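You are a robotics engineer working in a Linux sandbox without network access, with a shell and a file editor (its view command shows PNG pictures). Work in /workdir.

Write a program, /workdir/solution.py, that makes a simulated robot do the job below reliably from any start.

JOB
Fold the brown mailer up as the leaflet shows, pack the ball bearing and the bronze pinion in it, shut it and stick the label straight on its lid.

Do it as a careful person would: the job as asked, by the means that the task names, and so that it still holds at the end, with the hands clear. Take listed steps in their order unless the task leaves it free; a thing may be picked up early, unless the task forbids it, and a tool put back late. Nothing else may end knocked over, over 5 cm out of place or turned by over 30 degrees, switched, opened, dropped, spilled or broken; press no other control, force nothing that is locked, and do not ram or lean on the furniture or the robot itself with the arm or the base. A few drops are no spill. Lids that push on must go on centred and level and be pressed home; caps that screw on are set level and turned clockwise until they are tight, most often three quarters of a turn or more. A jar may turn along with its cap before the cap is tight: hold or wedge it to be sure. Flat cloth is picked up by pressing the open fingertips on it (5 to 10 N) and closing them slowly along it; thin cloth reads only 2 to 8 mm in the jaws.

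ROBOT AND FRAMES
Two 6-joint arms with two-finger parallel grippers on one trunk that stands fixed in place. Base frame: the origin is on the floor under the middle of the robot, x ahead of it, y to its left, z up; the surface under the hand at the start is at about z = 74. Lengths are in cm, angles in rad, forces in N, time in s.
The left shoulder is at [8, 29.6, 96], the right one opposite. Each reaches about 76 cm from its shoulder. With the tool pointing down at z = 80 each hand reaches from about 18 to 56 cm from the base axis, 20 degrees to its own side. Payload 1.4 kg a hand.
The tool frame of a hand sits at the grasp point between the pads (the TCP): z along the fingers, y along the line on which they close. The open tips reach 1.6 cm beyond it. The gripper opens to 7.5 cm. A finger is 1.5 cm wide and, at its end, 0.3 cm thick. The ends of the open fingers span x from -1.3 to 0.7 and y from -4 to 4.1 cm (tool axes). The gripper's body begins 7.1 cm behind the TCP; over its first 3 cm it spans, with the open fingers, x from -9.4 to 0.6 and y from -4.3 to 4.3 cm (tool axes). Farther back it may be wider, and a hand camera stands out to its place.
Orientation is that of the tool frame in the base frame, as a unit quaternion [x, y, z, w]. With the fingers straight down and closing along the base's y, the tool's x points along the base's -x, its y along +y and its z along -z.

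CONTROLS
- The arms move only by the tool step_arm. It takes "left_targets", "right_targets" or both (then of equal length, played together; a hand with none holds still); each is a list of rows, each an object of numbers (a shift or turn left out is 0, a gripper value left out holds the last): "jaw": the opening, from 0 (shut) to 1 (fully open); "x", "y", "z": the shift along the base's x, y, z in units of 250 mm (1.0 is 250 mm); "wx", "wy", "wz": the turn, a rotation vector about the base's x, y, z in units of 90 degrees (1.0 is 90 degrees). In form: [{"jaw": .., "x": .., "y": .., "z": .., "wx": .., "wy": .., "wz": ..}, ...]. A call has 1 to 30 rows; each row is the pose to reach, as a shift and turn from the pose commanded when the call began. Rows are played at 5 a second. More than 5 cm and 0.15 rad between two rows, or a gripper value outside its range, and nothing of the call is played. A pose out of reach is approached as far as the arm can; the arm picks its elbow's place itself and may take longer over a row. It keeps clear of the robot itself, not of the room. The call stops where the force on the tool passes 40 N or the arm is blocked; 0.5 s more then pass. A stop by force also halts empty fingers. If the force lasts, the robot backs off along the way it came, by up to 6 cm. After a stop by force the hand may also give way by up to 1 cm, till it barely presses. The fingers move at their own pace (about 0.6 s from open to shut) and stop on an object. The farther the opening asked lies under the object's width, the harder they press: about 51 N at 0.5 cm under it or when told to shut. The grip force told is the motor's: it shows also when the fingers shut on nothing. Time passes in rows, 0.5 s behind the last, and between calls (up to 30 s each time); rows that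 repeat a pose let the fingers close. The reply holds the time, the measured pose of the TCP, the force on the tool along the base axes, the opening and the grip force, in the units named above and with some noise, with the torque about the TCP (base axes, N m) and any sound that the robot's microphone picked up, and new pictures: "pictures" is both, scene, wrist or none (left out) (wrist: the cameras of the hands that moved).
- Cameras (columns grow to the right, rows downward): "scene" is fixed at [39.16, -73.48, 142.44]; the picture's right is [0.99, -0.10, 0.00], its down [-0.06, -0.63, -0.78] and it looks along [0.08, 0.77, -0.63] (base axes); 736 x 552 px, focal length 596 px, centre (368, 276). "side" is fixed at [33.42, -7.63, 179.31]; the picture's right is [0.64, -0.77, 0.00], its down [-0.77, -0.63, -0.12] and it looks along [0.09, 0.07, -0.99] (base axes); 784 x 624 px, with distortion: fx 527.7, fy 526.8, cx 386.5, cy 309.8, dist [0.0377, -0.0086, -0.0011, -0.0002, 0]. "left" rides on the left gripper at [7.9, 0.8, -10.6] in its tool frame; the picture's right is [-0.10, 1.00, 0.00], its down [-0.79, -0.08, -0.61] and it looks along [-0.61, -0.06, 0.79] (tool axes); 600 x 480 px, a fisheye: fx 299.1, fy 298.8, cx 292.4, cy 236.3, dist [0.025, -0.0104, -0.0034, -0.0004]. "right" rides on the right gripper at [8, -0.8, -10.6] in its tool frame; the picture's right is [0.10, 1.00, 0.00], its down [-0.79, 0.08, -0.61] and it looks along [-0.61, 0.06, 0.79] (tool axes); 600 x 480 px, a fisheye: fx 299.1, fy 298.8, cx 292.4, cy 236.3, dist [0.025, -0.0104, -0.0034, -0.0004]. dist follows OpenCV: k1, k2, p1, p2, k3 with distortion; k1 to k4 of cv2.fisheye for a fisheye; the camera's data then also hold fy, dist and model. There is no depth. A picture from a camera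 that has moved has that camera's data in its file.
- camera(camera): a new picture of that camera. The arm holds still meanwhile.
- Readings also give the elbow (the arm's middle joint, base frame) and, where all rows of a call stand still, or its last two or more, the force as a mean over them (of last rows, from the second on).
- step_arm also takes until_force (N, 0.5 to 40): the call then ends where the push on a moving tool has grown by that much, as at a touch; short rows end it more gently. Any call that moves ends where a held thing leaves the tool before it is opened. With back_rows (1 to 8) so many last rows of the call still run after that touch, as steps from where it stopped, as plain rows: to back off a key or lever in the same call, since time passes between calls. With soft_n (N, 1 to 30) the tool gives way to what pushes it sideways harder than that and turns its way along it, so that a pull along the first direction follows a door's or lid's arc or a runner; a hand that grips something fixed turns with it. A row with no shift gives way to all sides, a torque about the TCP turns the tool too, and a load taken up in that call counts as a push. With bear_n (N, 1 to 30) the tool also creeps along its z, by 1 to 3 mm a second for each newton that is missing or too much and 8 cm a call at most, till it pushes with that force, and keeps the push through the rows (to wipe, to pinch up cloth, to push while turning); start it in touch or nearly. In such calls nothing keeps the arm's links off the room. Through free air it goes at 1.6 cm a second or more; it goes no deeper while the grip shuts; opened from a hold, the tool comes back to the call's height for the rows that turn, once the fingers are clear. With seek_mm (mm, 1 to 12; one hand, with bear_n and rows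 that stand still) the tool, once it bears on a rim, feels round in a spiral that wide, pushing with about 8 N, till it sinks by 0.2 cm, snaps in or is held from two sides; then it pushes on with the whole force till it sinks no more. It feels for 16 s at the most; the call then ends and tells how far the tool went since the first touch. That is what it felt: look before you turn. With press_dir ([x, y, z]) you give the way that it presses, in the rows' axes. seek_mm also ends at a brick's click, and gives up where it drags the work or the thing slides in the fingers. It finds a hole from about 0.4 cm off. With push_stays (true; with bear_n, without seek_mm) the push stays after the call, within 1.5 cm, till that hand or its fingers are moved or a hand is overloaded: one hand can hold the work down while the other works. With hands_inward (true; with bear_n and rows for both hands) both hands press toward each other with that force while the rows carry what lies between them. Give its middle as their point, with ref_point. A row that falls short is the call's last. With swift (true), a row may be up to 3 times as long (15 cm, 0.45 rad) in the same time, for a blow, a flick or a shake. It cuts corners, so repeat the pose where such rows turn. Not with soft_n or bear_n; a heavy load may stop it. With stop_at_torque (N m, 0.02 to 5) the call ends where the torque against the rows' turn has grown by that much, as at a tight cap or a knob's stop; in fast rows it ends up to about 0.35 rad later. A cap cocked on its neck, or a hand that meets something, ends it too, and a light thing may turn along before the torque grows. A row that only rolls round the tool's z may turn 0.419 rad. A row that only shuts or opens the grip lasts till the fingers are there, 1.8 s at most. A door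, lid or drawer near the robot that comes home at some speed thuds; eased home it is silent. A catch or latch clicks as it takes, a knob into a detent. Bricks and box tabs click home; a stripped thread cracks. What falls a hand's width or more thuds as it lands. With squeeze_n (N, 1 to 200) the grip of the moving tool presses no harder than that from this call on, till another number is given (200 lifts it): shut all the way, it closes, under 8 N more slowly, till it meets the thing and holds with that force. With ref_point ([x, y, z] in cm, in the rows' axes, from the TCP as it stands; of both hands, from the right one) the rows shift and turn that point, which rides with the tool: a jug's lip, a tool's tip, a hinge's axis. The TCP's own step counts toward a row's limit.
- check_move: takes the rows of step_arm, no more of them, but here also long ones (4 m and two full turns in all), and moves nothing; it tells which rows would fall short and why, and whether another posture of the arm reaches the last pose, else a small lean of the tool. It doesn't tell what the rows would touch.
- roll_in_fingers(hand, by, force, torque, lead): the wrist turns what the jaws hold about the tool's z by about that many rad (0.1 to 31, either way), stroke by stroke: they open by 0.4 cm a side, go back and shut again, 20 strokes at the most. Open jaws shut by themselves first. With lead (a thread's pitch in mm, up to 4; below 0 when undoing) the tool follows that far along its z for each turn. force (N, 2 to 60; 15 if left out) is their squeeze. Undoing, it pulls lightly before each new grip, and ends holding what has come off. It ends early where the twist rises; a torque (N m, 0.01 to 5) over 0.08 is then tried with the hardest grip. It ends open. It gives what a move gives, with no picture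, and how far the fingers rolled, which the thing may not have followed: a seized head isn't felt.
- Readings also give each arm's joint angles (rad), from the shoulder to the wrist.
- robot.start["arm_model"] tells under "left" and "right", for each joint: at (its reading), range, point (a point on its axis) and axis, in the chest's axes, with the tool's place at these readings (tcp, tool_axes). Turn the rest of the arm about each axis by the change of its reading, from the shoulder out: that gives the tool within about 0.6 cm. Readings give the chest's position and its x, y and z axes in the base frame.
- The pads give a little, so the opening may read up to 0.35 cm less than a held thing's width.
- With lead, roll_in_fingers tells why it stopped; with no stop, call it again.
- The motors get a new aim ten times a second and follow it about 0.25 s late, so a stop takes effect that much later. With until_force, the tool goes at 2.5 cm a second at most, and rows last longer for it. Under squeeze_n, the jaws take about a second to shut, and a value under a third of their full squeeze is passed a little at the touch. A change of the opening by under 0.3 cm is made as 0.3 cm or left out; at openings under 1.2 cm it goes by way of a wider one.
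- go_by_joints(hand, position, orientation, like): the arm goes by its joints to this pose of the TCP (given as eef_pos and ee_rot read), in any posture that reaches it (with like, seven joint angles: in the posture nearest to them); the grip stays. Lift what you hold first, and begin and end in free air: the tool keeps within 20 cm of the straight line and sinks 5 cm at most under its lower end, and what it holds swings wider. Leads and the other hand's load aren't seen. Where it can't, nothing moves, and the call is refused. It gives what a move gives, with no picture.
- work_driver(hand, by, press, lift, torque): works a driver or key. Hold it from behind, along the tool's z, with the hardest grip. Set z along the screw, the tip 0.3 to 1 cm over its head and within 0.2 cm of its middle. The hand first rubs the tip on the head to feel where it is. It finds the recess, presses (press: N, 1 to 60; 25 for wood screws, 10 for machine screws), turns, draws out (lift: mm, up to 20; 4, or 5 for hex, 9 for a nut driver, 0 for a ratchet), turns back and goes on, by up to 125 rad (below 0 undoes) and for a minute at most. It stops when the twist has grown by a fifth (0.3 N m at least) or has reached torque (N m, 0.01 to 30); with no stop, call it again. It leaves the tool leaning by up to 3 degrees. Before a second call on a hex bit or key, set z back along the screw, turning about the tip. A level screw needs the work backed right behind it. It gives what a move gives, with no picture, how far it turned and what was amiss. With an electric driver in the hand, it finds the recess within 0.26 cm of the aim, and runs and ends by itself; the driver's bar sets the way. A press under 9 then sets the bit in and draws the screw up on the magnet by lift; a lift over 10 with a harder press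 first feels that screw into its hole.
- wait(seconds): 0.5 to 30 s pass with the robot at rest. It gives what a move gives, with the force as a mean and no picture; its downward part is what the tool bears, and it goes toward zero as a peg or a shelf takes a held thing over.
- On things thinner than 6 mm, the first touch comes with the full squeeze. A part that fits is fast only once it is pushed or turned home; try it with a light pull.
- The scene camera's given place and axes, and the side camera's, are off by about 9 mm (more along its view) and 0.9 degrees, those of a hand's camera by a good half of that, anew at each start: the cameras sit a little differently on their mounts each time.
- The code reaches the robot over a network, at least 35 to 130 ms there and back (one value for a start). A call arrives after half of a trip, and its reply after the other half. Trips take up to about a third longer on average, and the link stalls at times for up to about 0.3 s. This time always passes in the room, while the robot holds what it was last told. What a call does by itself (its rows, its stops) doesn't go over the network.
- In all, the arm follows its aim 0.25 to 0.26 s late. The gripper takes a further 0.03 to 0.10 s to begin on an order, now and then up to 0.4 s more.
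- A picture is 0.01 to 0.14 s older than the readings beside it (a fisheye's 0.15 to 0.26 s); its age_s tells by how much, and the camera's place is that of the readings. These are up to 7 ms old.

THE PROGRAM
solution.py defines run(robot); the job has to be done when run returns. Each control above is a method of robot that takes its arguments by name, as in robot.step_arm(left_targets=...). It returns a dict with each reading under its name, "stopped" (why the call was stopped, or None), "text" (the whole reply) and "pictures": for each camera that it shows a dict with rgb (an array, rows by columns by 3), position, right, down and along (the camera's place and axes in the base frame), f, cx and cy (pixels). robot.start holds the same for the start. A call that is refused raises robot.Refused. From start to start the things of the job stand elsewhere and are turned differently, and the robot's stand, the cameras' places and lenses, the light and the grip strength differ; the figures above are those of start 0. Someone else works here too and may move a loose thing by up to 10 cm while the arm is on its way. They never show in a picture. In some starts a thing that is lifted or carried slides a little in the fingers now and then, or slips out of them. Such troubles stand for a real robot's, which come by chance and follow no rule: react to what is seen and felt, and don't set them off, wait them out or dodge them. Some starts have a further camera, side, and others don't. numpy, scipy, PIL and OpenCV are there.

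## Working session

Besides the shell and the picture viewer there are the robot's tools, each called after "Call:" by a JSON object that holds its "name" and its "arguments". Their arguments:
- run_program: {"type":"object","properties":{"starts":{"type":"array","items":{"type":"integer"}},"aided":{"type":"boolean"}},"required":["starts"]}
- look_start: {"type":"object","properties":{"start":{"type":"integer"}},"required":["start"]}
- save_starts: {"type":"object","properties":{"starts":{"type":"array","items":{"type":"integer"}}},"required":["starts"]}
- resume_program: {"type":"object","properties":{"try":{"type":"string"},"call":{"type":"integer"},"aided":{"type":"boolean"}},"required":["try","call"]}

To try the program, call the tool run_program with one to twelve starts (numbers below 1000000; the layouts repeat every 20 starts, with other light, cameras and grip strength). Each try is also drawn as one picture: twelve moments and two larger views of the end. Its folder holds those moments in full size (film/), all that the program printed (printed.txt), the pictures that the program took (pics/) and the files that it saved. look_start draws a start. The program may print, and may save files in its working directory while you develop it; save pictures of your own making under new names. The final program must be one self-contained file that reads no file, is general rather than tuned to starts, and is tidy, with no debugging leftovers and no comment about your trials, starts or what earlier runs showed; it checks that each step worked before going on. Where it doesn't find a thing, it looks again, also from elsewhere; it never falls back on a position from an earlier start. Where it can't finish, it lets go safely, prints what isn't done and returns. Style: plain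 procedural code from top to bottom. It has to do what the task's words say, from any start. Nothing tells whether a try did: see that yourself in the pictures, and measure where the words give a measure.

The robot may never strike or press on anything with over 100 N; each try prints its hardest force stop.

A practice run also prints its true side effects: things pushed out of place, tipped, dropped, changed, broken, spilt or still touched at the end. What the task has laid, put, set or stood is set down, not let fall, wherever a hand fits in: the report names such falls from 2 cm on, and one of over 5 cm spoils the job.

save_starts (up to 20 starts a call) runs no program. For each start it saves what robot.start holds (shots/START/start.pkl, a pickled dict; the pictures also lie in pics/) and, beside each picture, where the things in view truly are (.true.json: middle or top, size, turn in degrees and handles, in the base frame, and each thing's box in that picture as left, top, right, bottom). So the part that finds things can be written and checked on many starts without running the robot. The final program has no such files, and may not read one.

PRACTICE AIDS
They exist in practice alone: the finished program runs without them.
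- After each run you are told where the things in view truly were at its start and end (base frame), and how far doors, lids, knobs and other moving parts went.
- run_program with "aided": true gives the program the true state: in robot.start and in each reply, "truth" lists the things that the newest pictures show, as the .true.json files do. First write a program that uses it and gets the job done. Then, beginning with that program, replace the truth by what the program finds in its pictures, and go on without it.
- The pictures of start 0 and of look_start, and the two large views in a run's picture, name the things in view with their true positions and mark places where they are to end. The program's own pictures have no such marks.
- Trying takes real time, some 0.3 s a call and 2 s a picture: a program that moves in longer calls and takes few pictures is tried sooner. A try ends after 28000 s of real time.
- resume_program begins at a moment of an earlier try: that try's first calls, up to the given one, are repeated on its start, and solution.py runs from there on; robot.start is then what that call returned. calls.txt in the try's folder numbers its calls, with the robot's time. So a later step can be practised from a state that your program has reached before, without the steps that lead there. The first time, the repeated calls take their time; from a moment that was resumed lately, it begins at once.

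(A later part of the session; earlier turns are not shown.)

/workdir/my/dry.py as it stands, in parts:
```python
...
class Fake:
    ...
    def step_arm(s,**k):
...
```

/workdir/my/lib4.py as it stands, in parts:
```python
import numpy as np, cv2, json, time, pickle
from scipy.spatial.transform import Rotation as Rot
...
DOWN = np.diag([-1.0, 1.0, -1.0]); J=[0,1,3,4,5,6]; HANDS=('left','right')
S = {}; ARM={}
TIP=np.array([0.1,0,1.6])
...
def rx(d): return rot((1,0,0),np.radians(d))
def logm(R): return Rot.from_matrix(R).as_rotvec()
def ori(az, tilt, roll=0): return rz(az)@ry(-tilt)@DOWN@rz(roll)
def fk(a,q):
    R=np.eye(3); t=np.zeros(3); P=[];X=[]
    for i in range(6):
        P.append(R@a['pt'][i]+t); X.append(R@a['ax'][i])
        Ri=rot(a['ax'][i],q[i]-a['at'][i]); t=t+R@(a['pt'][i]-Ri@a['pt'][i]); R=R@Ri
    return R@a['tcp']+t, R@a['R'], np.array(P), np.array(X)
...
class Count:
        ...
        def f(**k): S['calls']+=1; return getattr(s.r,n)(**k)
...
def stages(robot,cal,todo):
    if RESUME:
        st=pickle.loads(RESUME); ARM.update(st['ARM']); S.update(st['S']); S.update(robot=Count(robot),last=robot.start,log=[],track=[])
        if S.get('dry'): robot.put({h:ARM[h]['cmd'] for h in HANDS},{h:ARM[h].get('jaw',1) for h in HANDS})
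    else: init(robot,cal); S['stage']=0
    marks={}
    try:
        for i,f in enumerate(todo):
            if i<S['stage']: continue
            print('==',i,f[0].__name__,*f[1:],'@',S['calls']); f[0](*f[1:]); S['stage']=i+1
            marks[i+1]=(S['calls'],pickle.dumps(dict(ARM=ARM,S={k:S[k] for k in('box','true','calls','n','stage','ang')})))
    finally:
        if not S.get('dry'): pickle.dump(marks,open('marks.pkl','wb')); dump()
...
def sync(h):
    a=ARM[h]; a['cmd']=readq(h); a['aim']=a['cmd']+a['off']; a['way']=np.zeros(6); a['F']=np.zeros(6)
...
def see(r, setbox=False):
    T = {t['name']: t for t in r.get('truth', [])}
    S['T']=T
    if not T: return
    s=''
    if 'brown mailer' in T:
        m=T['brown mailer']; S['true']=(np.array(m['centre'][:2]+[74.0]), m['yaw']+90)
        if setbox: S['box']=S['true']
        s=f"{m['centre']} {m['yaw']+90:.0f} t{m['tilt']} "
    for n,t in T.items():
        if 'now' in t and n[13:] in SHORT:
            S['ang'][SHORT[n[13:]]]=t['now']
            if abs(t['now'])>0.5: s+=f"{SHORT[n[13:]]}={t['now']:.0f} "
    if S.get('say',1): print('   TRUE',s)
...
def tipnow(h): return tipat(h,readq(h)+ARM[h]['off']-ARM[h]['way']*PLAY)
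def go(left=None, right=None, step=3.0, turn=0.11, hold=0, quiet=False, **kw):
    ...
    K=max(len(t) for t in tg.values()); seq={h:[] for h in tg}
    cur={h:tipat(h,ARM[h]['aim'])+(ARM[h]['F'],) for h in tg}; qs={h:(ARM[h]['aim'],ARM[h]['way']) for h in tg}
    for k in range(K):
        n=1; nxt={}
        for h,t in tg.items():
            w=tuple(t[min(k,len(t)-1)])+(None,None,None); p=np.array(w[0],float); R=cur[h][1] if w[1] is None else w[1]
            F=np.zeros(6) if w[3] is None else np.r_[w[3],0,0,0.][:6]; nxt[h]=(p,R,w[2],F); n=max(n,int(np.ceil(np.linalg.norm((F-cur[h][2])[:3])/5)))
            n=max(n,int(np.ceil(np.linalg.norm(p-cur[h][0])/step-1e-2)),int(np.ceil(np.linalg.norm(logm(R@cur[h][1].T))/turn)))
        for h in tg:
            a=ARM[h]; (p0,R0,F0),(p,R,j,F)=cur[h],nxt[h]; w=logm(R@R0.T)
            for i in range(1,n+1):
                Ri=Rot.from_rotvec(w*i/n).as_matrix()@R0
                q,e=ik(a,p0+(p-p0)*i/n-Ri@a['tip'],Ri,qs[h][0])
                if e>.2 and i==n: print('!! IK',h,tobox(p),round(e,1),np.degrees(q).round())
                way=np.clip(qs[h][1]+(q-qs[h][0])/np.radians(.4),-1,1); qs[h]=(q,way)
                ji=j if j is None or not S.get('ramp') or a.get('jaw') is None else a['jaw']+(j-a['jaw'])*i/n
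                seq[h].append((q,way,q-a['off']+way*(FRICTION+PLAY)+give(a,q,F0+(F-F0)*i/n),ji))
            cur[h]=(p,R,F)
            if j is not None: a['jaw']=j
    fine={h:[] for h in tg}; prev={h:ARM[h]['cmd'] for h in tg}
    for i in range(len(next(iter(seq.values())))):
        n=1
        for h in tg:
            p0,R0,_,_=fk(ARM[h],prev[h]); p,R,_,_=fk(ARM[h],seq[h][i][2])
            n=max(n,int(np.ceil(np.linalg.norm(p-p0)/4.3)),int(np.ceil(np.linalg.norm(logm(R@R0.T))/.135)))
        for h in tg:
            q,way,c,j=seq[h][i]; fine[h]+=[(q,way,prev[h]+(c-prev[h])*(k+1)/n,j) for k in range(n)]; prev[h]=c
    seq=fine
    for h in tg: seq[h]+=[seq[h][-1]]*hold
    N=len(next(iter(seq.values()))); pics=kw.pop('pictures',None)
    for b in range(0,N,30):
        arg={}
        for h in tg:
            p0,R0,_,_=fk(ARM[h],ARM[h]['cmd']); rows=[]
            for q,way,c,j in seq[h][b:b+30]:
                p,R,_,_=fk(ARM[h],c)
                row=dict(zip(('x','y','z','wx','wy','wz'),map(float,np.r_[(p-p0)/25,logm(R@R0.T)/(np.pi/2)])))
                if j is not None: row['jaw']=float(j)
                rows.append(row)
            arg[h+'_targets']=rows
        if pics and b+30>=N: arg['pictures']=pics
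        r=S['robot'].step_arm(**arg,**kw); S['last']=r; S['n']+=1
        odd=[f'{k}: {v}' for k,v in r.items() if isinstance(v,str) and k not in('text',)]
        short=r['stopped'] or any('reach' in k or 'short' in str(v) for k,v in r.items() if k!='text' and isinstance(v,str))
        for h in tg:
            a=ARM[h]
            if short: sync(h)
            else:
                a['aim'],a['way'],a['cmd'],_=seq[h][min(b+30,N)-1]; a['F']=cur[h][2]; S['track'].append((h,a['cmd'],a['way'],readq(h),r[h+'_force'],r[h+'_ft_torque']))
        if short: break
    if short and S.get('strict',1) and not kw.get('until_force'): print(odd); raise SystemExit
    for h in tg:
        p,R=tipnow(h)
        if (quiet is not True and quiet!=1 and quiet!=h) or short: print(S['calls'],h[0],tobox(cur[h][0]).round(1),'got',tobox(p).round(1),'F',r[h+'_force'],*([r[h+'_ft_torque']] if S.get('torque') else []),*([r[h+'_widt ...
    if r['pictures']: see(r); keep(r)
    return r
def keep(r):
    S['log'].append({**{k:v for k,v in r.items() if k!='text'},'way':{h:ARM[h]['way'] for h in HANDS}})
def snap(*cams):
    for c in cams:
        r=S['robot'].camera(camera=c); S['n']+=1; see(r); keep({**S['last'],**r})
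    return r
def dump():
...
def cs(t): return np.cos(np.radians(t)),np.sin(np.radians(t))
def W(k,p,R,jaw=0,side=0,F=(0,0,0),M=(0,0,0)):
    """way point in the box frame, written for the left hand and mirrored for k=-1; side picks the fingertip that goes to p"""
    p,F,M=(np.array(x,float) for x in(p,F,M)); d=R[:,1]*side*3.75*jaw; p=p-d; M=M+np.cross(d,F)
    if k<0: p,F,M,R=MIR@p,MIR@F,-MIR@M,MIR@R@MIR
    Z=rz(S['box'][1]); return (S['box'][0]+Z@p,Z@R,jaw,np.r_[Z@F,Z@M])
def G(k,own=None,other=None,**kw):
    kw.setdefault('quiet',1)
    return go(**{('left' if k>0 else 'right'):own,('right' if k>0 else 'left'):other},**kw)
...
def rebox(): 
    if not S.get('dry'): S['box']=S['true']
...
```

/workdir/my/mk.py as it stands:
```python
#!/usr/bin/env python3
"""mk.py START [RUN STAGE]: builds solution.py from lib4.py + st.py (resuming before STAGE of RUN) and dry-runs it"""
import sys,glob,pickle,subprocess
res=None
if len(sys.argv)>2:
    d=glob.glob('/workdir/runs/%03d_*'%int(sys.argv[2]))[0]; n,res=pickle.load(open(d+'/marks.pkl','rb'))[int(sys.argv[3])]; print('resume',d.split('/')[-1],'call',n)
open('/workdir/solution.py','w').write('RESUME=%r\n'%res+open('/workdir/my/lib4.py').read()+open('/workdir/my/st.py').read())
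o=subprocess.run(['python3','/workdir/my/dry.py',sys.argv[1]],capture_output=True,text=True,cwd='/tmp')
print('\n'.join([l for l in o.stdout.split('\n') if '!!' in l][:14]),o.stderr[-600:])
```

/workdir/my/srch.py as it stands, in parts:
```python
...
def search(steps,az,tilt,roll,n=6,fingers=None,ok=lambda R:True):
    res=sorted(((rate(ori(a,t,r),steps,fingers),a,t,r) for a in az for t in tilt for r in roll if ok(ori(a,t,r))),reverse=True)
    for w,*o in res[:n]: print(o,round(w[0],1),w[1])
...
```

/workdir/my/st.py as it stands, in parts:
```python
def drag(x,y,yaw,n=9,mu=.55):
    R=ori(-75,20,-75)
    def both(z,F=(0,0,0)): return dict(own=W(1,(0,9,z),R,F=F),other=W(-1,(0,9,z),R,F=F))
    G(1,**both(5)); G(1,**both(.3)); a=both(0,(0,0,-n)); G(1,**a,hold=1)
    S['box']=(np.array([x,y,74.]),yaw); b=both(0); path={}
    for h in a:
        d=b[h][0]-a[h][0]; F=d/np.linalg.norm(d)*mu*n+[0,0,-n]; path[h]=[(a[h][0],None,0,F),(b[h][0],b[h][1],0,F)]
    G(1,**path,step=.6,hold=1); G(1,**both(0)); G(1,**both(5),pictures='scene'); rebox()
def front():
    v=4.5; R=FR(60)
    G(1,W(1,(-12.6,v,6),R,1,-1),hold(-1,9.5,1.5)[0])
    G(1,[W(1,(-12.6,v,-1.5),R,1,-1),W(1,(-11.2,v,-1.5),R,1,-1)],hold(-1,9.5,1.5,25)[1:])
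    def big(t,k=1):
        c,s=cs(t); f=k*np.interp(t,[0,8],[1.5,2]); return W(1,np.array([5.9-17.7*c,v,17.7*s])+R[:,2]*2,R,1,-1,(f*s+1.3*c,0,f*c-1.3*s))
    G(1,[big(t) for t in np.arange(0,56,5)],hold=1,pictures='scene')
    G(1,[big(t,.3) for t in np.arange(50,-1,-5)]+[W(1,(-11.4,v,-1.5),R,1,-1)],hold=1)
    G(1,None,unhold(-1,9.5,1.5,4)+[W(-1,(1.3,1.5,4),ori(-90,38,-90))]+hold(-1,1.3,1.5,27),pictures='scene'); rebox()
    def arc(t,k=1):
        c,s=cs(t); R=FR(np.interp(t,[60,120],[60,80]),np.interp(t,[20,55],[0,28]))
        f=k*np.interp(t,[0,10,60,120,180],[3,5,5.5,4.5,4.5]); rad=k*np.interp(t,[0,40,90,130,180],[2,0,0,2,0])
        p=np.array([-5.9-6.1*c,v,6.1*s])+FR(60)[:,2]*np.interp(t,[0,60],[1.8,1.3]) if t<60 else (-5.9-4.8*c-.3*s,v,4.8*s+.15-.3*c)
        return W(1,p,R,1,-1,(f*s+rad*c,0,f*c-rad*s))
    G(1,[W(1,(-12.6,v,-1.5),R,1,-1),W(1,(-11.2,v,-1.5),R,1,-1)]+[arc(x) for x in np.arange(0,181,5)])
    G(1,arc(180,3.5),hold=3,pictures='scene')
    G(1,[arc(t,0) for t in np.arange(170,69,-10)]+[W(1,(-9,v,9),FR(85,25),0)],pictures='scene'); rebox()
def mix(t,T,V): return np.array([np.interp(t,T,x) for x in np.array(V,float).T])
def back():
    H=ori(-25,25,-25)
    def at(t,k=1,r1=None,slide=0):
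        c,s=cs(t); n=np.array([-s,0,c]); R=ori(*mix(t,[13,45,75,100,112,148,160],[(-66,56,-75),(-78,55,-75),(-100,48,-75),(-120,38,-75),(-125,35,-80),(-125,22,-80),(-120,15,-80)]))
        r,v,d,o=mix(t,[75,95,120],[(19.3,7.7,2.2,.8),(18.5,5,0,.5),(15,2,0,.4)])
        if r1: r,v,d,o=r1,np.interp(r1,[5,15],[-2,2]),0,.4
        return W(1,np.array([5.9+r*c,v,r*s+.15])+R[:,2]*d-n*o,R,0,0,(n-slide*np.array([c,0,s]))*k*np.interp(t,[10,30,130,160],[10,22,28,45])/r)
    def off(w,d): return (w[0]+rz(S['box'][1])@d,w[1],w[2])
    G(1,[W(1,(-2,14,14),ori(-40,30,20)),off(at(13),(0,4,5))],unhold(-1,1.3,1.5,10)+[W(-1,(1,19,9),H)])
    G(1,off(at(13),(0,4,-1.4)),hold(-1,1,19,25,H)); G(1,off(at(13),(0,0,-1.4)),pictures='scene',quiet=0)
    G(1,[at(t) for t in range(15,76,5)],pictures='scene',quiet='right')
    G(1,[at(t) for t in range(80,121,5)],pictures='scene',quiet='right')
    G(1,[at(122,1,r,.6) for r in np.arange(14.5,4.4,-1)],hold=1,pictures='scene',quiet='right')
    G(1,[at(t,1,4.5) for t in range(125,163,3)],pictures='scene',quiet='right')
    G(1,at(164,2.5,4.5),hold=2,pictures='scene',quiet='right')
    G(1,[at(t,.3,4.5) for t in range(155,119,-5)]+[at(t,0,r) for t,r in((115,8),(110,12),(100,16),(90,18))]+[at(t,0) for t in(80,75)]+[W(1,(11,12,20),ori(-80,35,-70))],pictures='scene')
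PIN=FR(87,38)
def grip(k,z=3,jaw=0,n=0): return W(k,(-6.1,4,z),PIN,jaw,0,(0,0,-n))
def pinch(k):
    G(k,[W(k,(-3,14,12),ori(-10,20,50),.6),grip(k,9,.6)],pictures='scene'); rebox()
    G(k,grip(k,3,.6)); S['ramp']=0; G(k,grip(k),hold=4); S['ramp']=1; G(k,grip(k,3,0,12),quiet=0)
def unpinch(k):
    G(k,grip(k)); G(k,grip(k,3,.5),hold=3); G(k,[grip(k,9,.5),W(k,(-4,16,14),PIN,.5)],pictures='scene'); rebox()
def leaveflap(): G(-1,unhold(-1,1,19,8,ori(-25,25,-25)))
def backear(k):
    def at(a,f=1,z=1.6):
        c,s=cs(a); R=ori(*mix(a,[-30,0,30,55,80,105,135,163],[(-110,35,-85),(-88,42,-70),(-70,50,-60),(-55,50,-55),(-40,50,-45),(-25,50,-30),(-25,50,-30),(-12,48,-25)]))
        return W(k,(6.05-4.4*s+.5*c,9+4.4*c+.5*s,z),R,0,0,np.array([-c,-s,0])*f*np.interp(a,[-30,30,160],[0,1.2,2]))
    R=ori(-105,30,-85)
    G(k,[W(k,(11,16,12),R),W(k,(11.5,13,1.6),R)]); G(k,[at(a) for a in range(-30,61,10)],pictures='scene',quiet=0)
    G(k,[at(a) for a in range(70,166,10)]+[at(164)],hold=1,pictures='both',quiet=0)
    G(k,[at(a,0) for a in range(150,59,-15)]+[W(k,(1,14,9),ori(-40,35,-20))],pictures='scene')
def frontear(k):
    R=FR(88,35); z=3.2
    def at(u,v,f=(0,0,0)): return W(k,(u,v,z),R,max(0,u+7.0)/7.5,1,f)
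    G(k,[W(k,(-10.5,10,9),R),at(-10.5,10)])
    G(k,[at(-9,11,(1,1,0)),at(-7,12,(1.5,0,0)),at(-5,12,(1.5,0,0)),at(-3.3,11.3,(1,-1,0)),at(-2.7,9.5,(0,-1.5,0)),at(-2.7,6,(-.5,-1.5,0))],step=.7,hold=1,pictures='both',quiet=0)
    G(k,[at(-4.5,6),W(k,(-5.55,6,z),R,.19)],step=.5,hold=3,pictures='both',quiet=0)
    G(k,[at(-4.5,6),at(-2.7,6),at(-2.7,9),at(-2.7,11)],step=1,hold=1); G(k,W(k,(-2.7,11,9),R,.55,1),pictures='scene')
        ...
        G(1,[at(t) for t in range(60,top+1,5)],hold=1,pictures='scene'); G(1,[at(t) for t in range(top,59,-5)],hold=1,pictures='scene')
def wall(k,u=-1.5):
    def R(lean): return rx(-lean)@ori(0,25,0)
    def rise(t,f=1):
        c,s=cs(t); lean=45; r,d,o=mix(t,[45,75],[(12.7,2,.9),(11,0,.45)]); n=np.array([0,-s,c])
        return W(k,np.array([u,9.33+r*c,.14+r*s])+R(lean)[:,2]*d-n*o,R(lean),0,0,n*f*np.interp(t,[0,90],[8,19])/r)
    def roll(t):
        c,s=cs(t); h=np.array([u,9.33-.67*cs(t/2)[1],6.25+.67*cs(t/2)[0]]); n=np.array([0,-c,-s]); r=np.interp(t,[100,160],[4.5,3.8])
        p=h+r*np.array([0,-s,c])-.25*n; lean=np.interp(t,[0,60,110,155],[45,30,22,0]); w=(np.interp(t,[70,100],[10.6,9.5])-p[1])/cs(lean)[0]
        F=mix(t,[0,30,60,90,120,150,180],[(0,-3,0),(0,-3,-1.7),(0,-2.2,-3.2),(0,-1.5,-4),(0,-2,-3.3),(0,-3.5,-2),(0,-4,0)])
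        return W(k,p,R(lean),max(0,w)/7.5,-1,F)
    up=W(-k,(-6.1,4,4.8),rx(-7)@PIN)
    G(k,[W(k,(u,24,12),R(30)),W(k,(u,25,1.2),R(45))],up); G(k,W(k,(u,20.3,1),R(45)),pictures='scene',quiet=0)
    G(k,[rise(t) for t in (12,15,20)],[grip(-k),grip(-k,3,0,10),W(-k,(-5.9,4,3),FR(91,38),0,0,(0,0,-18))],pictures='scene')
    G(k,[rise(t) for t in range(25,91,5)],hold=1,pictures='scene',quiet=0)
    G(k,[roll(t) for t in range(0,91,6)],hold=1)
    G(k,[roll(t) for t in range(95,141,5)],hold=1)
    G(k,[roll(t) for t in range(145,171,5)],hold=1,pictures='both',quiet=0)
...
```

```bash
cd /workdir/my; python3 - <<'E'
s=open('lib4.py').read()
i=s.index("    fine={h:[] for h in tg}"); j=s.index("    for h in tg:\n        p,R=tipnow(h)")
s=s[:i]+'''    for h in tg: seq[h]+=[seq[h][-1]]*hold
    N=len(next(iter(seq.values()))); pics=kw.pop('pictures',None); b=0; odd=[]
    while b<N:
        rows={h:[] for h in tg}; prev={h:ARM[h]['cmd'] for h in tg}; idx=[]; P0={h:fk(ARM[h],prev[h]) for h in tg}
        for i in range(b,N):
            n=1
            for h in tg:
                p0,R0,_,_=fk(ARM[h],prev[h]); p,R,_,_=fk(ARM[h],seq[h][i][2])
                n=max(n,int(np.ceil(np.linalg.norm(p-p0)/4.3)),int(np.ceil(np.linalg.norm(logm(R@R0.T))/.135)))
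            if len(idx)+n>30: break
            idx+=[i]*n
            for h in tg:
                q,way,c,j=seq[h][i]
                for k in range(n):
                    p,R,_,_=fk(ARM[h],prev[h]+(c-prev[h])*(k+1)/n)
                    row=dict(zip(('x','y','z','wx','wy','wz'),map(float,np.r_[(p-P0[h][0])/25,logm(R@P0[h][1].T)/(np.pi/2)])))
                    if j is not None: row['jaw']=float(j)
                    rows[h].append(row)
                prev[h]=c
        arg={h+'_targets':rows[h] for h in tg}
        if pics and idx[-1]==N-1: arg['pictures']=pics
        r=S['robot'].step_arm(**arg,**kw); S['last']=r; S['n']+=1
        odd+=[f'{k}: {v}'[:150] for k,v in r.items() if isinstance(v,str) and k not in('text','stopped')]
        short=r['stopped'] or any('reach' in k or 'short' in str(v) for k,v in r.items() if k!='text' and isinstance(v,str))
        if short:
            for h in tg: sync(h)
            if 'left the tool' not in str(short): break
            b=idx[min(len(idx),int(re.search(r'row (\\d+)',short).group(1)))-1]; short=None
        else:
            b=idx[-1]+1
            for h in tg: a=ARM[h]; a['aim'],a['way'],a['cmd'],_=seq[h][b-1]; a['F']=cur[h][2]
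    if short and S.get('strict',1) and not kw.get('until_force'): print(odd); raise SystemExit
    if odd and quiet: print(S['calls'],*odd)
'''+s[j:]
s=s.replace("import numpy as np, cv2,","import re, numpy as np, cv2,")
open('lib4.py','w').write(s)
E
python3 mk.py 2 33 10
```

```text
resume 033_start2 call 53
 
```

Call:
{"name": "resume_program", "arguments": {"try": "033_start2", "call": 53, "aided": true}}

```text
start 2: the program ran to its end; ended at 155 s after 5 calls; force stops 0; side effects: rp box left side is still touched; rp box left inner is still touched; picture: runs/035_start2/film.png
truly, at the start (base frame, cm): brown mailer middle [43.0, -0.7, 74.1], turned -83.0 degrees; ball bearing middle [45.4, 35.4, 76.0], turned -93.0 degrees; brown mailer inside top [43.4, -0.7, 74.3], turned -83.0 degrees; bronze pinion middle [55.4, 35.0, 76.0], turned -93.0 degrees; label middle [47.3, -33.3, 81.5], turned -70.0 degrees; brown mailer right front ear middle [35.6, -13.3, 74.1], turned to -0.0 degrees (shut 90.0, open 0.0); brown mailer front wall middle [34.1, -1.8, 74.1], turned to 0.0 degrees (shut 90.0, open 0.0); brown mailer right outer wall middle [44.4, -13.0, 74.1], turned to -0.0 degrees (shut 90.0, open 0.0); brown mailer right wall top middle [44.8, -16.4, 74.1], turned to 0.0 degrees (shut 90.0, open 0.0); brown mailer right inner wall middle [45.2, -19.7, 74.1], turned to 0.0 degrees (shut 90.0, open 0.0); brown mailer left front ear middle [32.9, 9.8, 74.1], turned to -0.0 degrees (shut 90.0, open 0.0); brown mailer right back ear middle [53.1, -11.2, 74.1], turned to 0.0 degrees (shut 90.0, open 0.0); brown mailer back wall middle [51.9, 0.3, 74.1], turned to -0.0 degrees (shut 90.0, open 0.0); brown mailer left outer wall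 middle [41.5, 11.6, 74.1], turned to -0.0 degrees (shut 90.0, open 0.0); label feeder middle [51.5, -31.7, 77.7], turned -70.0 degrees; brown mailer left wall top middle [41.1, 15.0, 74.1], turned to 0.0 degrees (shut 90.0, open 0.0)
truly, at the end (base frame, cm): brown mailer middle [38.3, 1.2, 75.0], turned -86.0 degrees; ball bearing middle [45.4, 35.4, 76.0], turned -93.0 degrees; brown mailer inside top [38.7, 1.2, 75.1], turned -86.0 degrees; bronze pinion middle [55.4, 35.0, 76.0], turned -93.0 degrees; label middle [47.3, -33.3, 81.5], turned -70.0 degrees; brown mailer left front ear middle [34.6, 10.0, 78.6], turned to 89.6 degrees (shut 90.0, open 0.0); brown mailer left inner wall middle [38.2, 9.8, 78.4], turned to 110.8 degrees (shut 90.0, open 0.0); brown mailer left outer wall middle [38.1, 10.6, 78.1], turned to 89.9 degrees (shut 90.0, open 0.0); brown mailer left wall top middle [38.6, 10.3, 81.2], turned to 66.2 degrees (shut 90.0, open 0.0); brown mailer front wall middle [32.6, 0.8, 78.9], turned to 85.1 degrees (shut 90.0, open 0.0); brown mailer left back ear middle [41.7, 10.5, 77.7], turned to 89.5 degrees (shut 90.0, open 0.0); brown mailer right front ear middle [31.8, -10.3, 78.9], turned to -37.5 degrees (shut 90.0, open 0.0); brown mailer lid middle [47.2, 1.8, 85.6], turned to 0.7 degrees (shut 90.0, open 0.0); brown mailer back wall middle [44.9, 1.7, 77.1], turned to 82.7 degrees (shut 90.0, open 0.0); brown mailer left lid wing middle [46.5, 12.3, 85.7], turned to 0.0 degrees (shut 90.0, open 0.0); brown mailer right outer wall middle [39.1, -11.2, 75.1], turned to 0.8 degrees (shut 90.0, open 0.0)
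truly, parts that move: brown mailer right front ear turns from 90 (shut) to 0 (open) degrees: -0 at the start, -37.5 to -0 on the way, -37.5 at the end; brown mailer front wall turns from 90 (shut) to 0 (open) degrees: 0 at the start, 0 to 91.4 on the way, 85.1 at the end; brown mailer right outer wall turns from 90 (shut) to 0 (open) degrees: -0 at the start, -0 to 3 on the way, 0.8 at the end; brown mailer right wall top turns from 90 (shut) to 0 (open) degrees: 0 at the start, 0 to 1 on the way, 1 at the end; brown mailer right inner wall turns from 90 (shut) to 0 (open) degrees: 0 at the start, 0 to 0 on the way, 0 at the end; brown mailer left front ear turns from 90 (shut) to 0 (open) degrees: -0 at the start, -0 to 89.6 on the way, 89.6 at the end; brown mailer right back ear turns from 90 (shut) to 0 (open) degrees: 0 at the start, 0 to 0 on the way, 0 at the end; brown mailer back wall turns from 90 (shut) to 0 (open) degrees: -0 at the start, -0 to 82.8 on the way, 82.7 at the end
== 10 click 1 @ 53
55 l [-1.5  9.   3. ] got [-1.8  8.5  2.9] F [0.4, -3.1, -1.5] 1.2 stopped in row 2 (left hand): the held thing left the tool; the commanded pose is now the measured one
   TRUE [37.1, -0.1, 74.2] 1 t0 lfe=90 li=108 lo=90 lt=68 F=91 rfe=-38 lbe=90 ro=1 rt=1 B=83 
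['right hand out of reach, approached as far as the arm can: row 1 (row 1: the arm would meet the other arm; short by 0.4 cm and 0.0 rad)']
```

```bash
cd /workdir/my; cat ../runs/035_start2/calls.txt | tail -6; ls ../runs/035_start2/film; python3 mont.py last film 9:12 3 .8 100,60,600,480
```

```text
53 148.9 s step_arm
54 150.2 s step_arm
55 151.4 s step_arm
56 152.8 s step_arm
57 154.4 s step_arm
58 155.2 s step_arm
00_147s.png
01_147s.png
02_149s.png
03_149s.png
04_150s.png
05_150s.png
06_151s.png
07_151s.png
08_155s.png
09_155s.png
10_155s.png
11_155s.png
/workdir/runs/035_start2 12
(272, 1200, 3)
```

View /workdir/my/a.png

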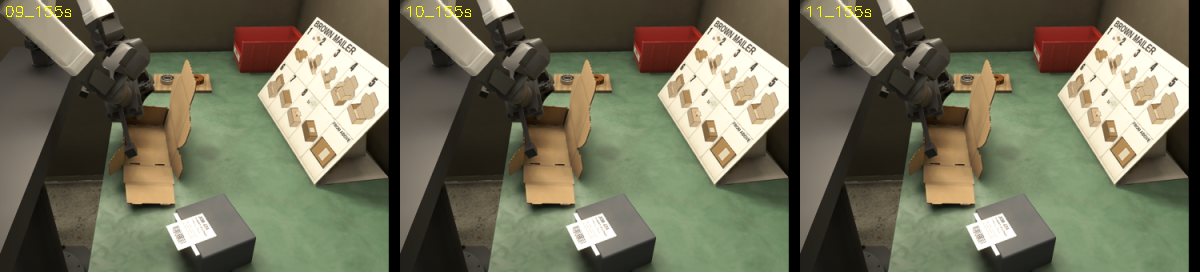

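```bash
cd /workdir/my
python3 - <<'E'
s=open('st.py').read()
i=s.index('def wall(k')
s=s[:i]+'''EAR=ori(0,32,0)
def ears(k):
    R=ori(0,40,0)
    G(k,[W(k,(0,10,10),R,.5),W(k,(3.6,9.2,4),R,.5)]); G(k,W(k,(3.6,9.2,4),R,0),hold=5,squeeze_n=12,pictures='scene',quiet=0)
    G(k,[W(k,(2.6,9,3),R,0,0,(-.7,0,-1)),W(k,(1.8,9,1.8),R,0,0,(-1,0,-5))],step=.5,hold=1,pictures='scene',quiet=0)
    G(k,W(k,(1.8,9,1.8),R,.3),hold=2); G(k,W(k,(.6,9,2.3),EAR,.3),pictures='scene')
    G(k,W(k,(.6,9,2.3),EAR,0),hold=5,squeeze_n=8); G(k,W(k,(.6,9,1),EAR,0,0,(0,0,-8)),step=.3,hold=1,pictures='scene',quiet=0)
    G(k,W(k,(.6,9,1),EAR,0,0,(0,0,-10)),hold=3,squeeze_n=200,pictures='both',quiet=0)
def wall(k,held,HR,u=-1.5):
    def R(lean): return rx(-lean)@ori(0,25,0)
    def rise(t,f=1):
        c,s=cs(t); lean=45; r,d,o=mix(t,[45,75],[(12.7,2,.9),(11,0,.45)]); n=np.array([0,-s,c])
        return W(k,np.array([u,9.33+r*c,.14+r*s])+R(lean)[:,2]*d-n*o,R(lean),0,0,n*f*np.interp(t,[0,90],[8,19])/r)
    def roll(t):
        c,s=cs(t); h=np.array([u,9.33-.67*cs(t/2)[1],6.25+.67*cs(t/2)[0]]); n=np.array([0,-c,-s]); r=np.interp(t,[100,160],[4.5,3.8])
        p=h+r*np.array([0,-s,c])-.25*n; lean=np.interp(t,[0,60,110,155],[45,30,22,0]); w=(np.interp(t,[70,100],[10.6,9.5])-p[1])/cs(lean)[0]
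        F=mix(t,[0,30,60,90,120,150,180],[(0,-3,0),(0,-3,-1.7),(0,-2.2,-3.2),(0,-1.5,-4),(0,-2,-3.3),(0,-3,-2),(0,-3,0)])
        return W(k,p,R(lean),max(0,w)/7.5,-1,F)
    up=W(-k,np.add(held,(0,0,1.2)),rx(-6)@HR)
    G(k,[W(k,(u,24,12),R(30)),W(k,(u,25,1.2),R(45))],up); G(k,W(k,(u,20.3,1),R(45)),pictures='scene',quiet=0)
    G(k,[rise(t) for t in (12,15,20)],[W(-k,held,HR),W(-k,held,HR,0,0,(0,0,-6)),W(-k,held,HR,0,0,(0,0,-12))],pictures='scene')
    G(k,[rise(t) for t in range(25,91,5)],hold=1,pictures='scene',quiet=0)
    G(k,[roll(t) for t in range(0,91,6)],hold=1,pictures='scene',quiet=0)
    G(k,[roll(t) for t in range(95,171,5)],hold=1,pictures='scene',quiet=0)
def click(k,u=-1.5):
    R=ori(0,25,0)
    G(k,W(k,(u,9,2.7),R,0,0,(0,-1,0)),hold=6,pictures='both',quiet=0,squeeze_n=25)
    G(k,W(k,(u,9,2.7),R,0),hold=3,pictures='scene',quiet=0,squeeze_n=200)
    G(k,W(k,(u,9,2.7),R,.3),hold=3,pictures='both',quiet=0)
def run(robot):
    S['ramp']=1
    stages(robot,CAL2,[(drag,37.2,3.5,0),(front,),(back,),(leaveflap,),(pinch,-1),(backear,1),(frontear,1),(swap,),(backear,-1),(frontear,-1),(ears,-1),(unpinch,1),(wall,1,(.6,9,1),EAR),(click,1)])
def swap(): G(1,W(1,(-4,16,14),PIN,.6)); unpinch(-1); pinch(1)
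'''
s=s.replace("G(k,[grip(k,9,.5),W(k,(-4,16,14),PIN,.5)],pictures='scene'); rebox()","G(k,[W(k,(-6.1,7.5,8.5),PIN,.5),W(k,(-4,16,14),PIN,.5)],pictures='scene'); rebox()")
s=s.replace("G(k,[W(k,(-3,14,12),ori(-10,20,50),.6),grip(k,9,.6)],pictures='scene'); rebox()","G(k,[W(k,(-4,14,13),ori(-10,20,50),.6),grip(k,9,.6)])")
s=s.replace("pictures='scene',quiet='right')","pictures='scene')").replace("step=.7,hold=1,pictures='both',quiet=0)","step=.7,hold=1)")
s=s.replace("G(1,[at(t) for t in range(15,76,5)],pictures='scene')\n    G(1,[at(t) for t in range(80,121,5)],pictures='scene')","G(1,[at(t) for t in range(15,121,5)])").replace("hold=1,pictures='scene')\n    G(1,[at(t,1,4.5) for t in range(125,163,3)],pictures='scene')","hold=1)\n    G(1,[at(t,1,4.5) for t in range(125,163,3)])").replace("(0,0,-1.4)),pictures='scene',quiet=0)","(0,0,-1.4)))")
s=s.replace("range(-30,61,10)],pictures='scene',quiet=0)","range(-30,61,10)])")
open('st.py','w').write(s)
s=open('lib4.py').read()
s=s.replace("print('==',i,f[0].__name__,*f[1:],'@'","print('==',i,f[0].__name__,*f[1:2],'@'")
s=s.replace("if abs(t['now'])>0.5: s+=","if abs(t['now']-S['shown'].get(n,0))>1.5: S['shown'][n]=t['now']; s+=").replace("S = {}; ARM={}","S = {'shown':{}}; ARM={}")
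open('lib4.py','w').write(s)
E
python3 mk.py 2
```

```text
!! call 8 right table -5.6 7 plate
!! IK left [ 7.96  5.62 18.13] 0.9 [ 13.  55.  43.  85.  46. -22.]
!! IK left [ 6.34  5.33 18.44] 1.6 [ 15.  53.  45.  85.  48. -24.]
!! IK left [ 4.79  5.   18.62] 2.0 [ 17.  51.  48.  85.  51. -27.]
!! IK left [ 3.28  4.4  17.76] 0.8 [ 19.  49.  53.  85.  53. -28.]
!! IK left [ 6.3   2.   18.15] 0.4 [ 19.  55.  42.  85.  48. -19.] 
```

```bash
cd /workdir && ls my && wc -l my/*.py
```

```text
a.png
b.png
body.py
body_pinch.py
dry.py
geo.py
kin.py
lib0.py
lib1.py
lib2.py
lib3.py
lib4.py
mk.py
mk.sh
mont.py
rec_007.pkl
sc_0.png
sc_12.png
sc_16.png
sc_4.png
sc_8.png
srch.py
st.py
st_025.py
t1.py
t10.py
t11.py
t12.py
t2.py
t3.py
t4.py
t5.py
t6.py
t7.py
t8.py
t9.py
tmpl.npy
tmpl.py
vis.py
   17 my/body.py
   13 my/body_pinch.py
   40 my/dry.py
   38 my/geo.py
   36 my/kin.py
   42 my/lib0.py
   89 my/lib1.py
  116 my/lib2.py
  166 my/lib3.py
  165 my/lib4.py
    9 my/mk.py
   28 my/mont.py
   74 my/srch.py
  103 my/st.py
   37 my/st_025.py
   15 my/t1.py
   12 my/t10.py
    7 my/t11.py
   10 my/t12.py
   17 my/t2.py
   34 my/t3.py
   25 my/t4.py
   27 my/t5.py
   19 my/t6.py
   15 my/t7.py
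   12 my/t8.py
   11 my/t9.py
   44 my/tmpl.py
   84 my/vis.py
 1305 total
```

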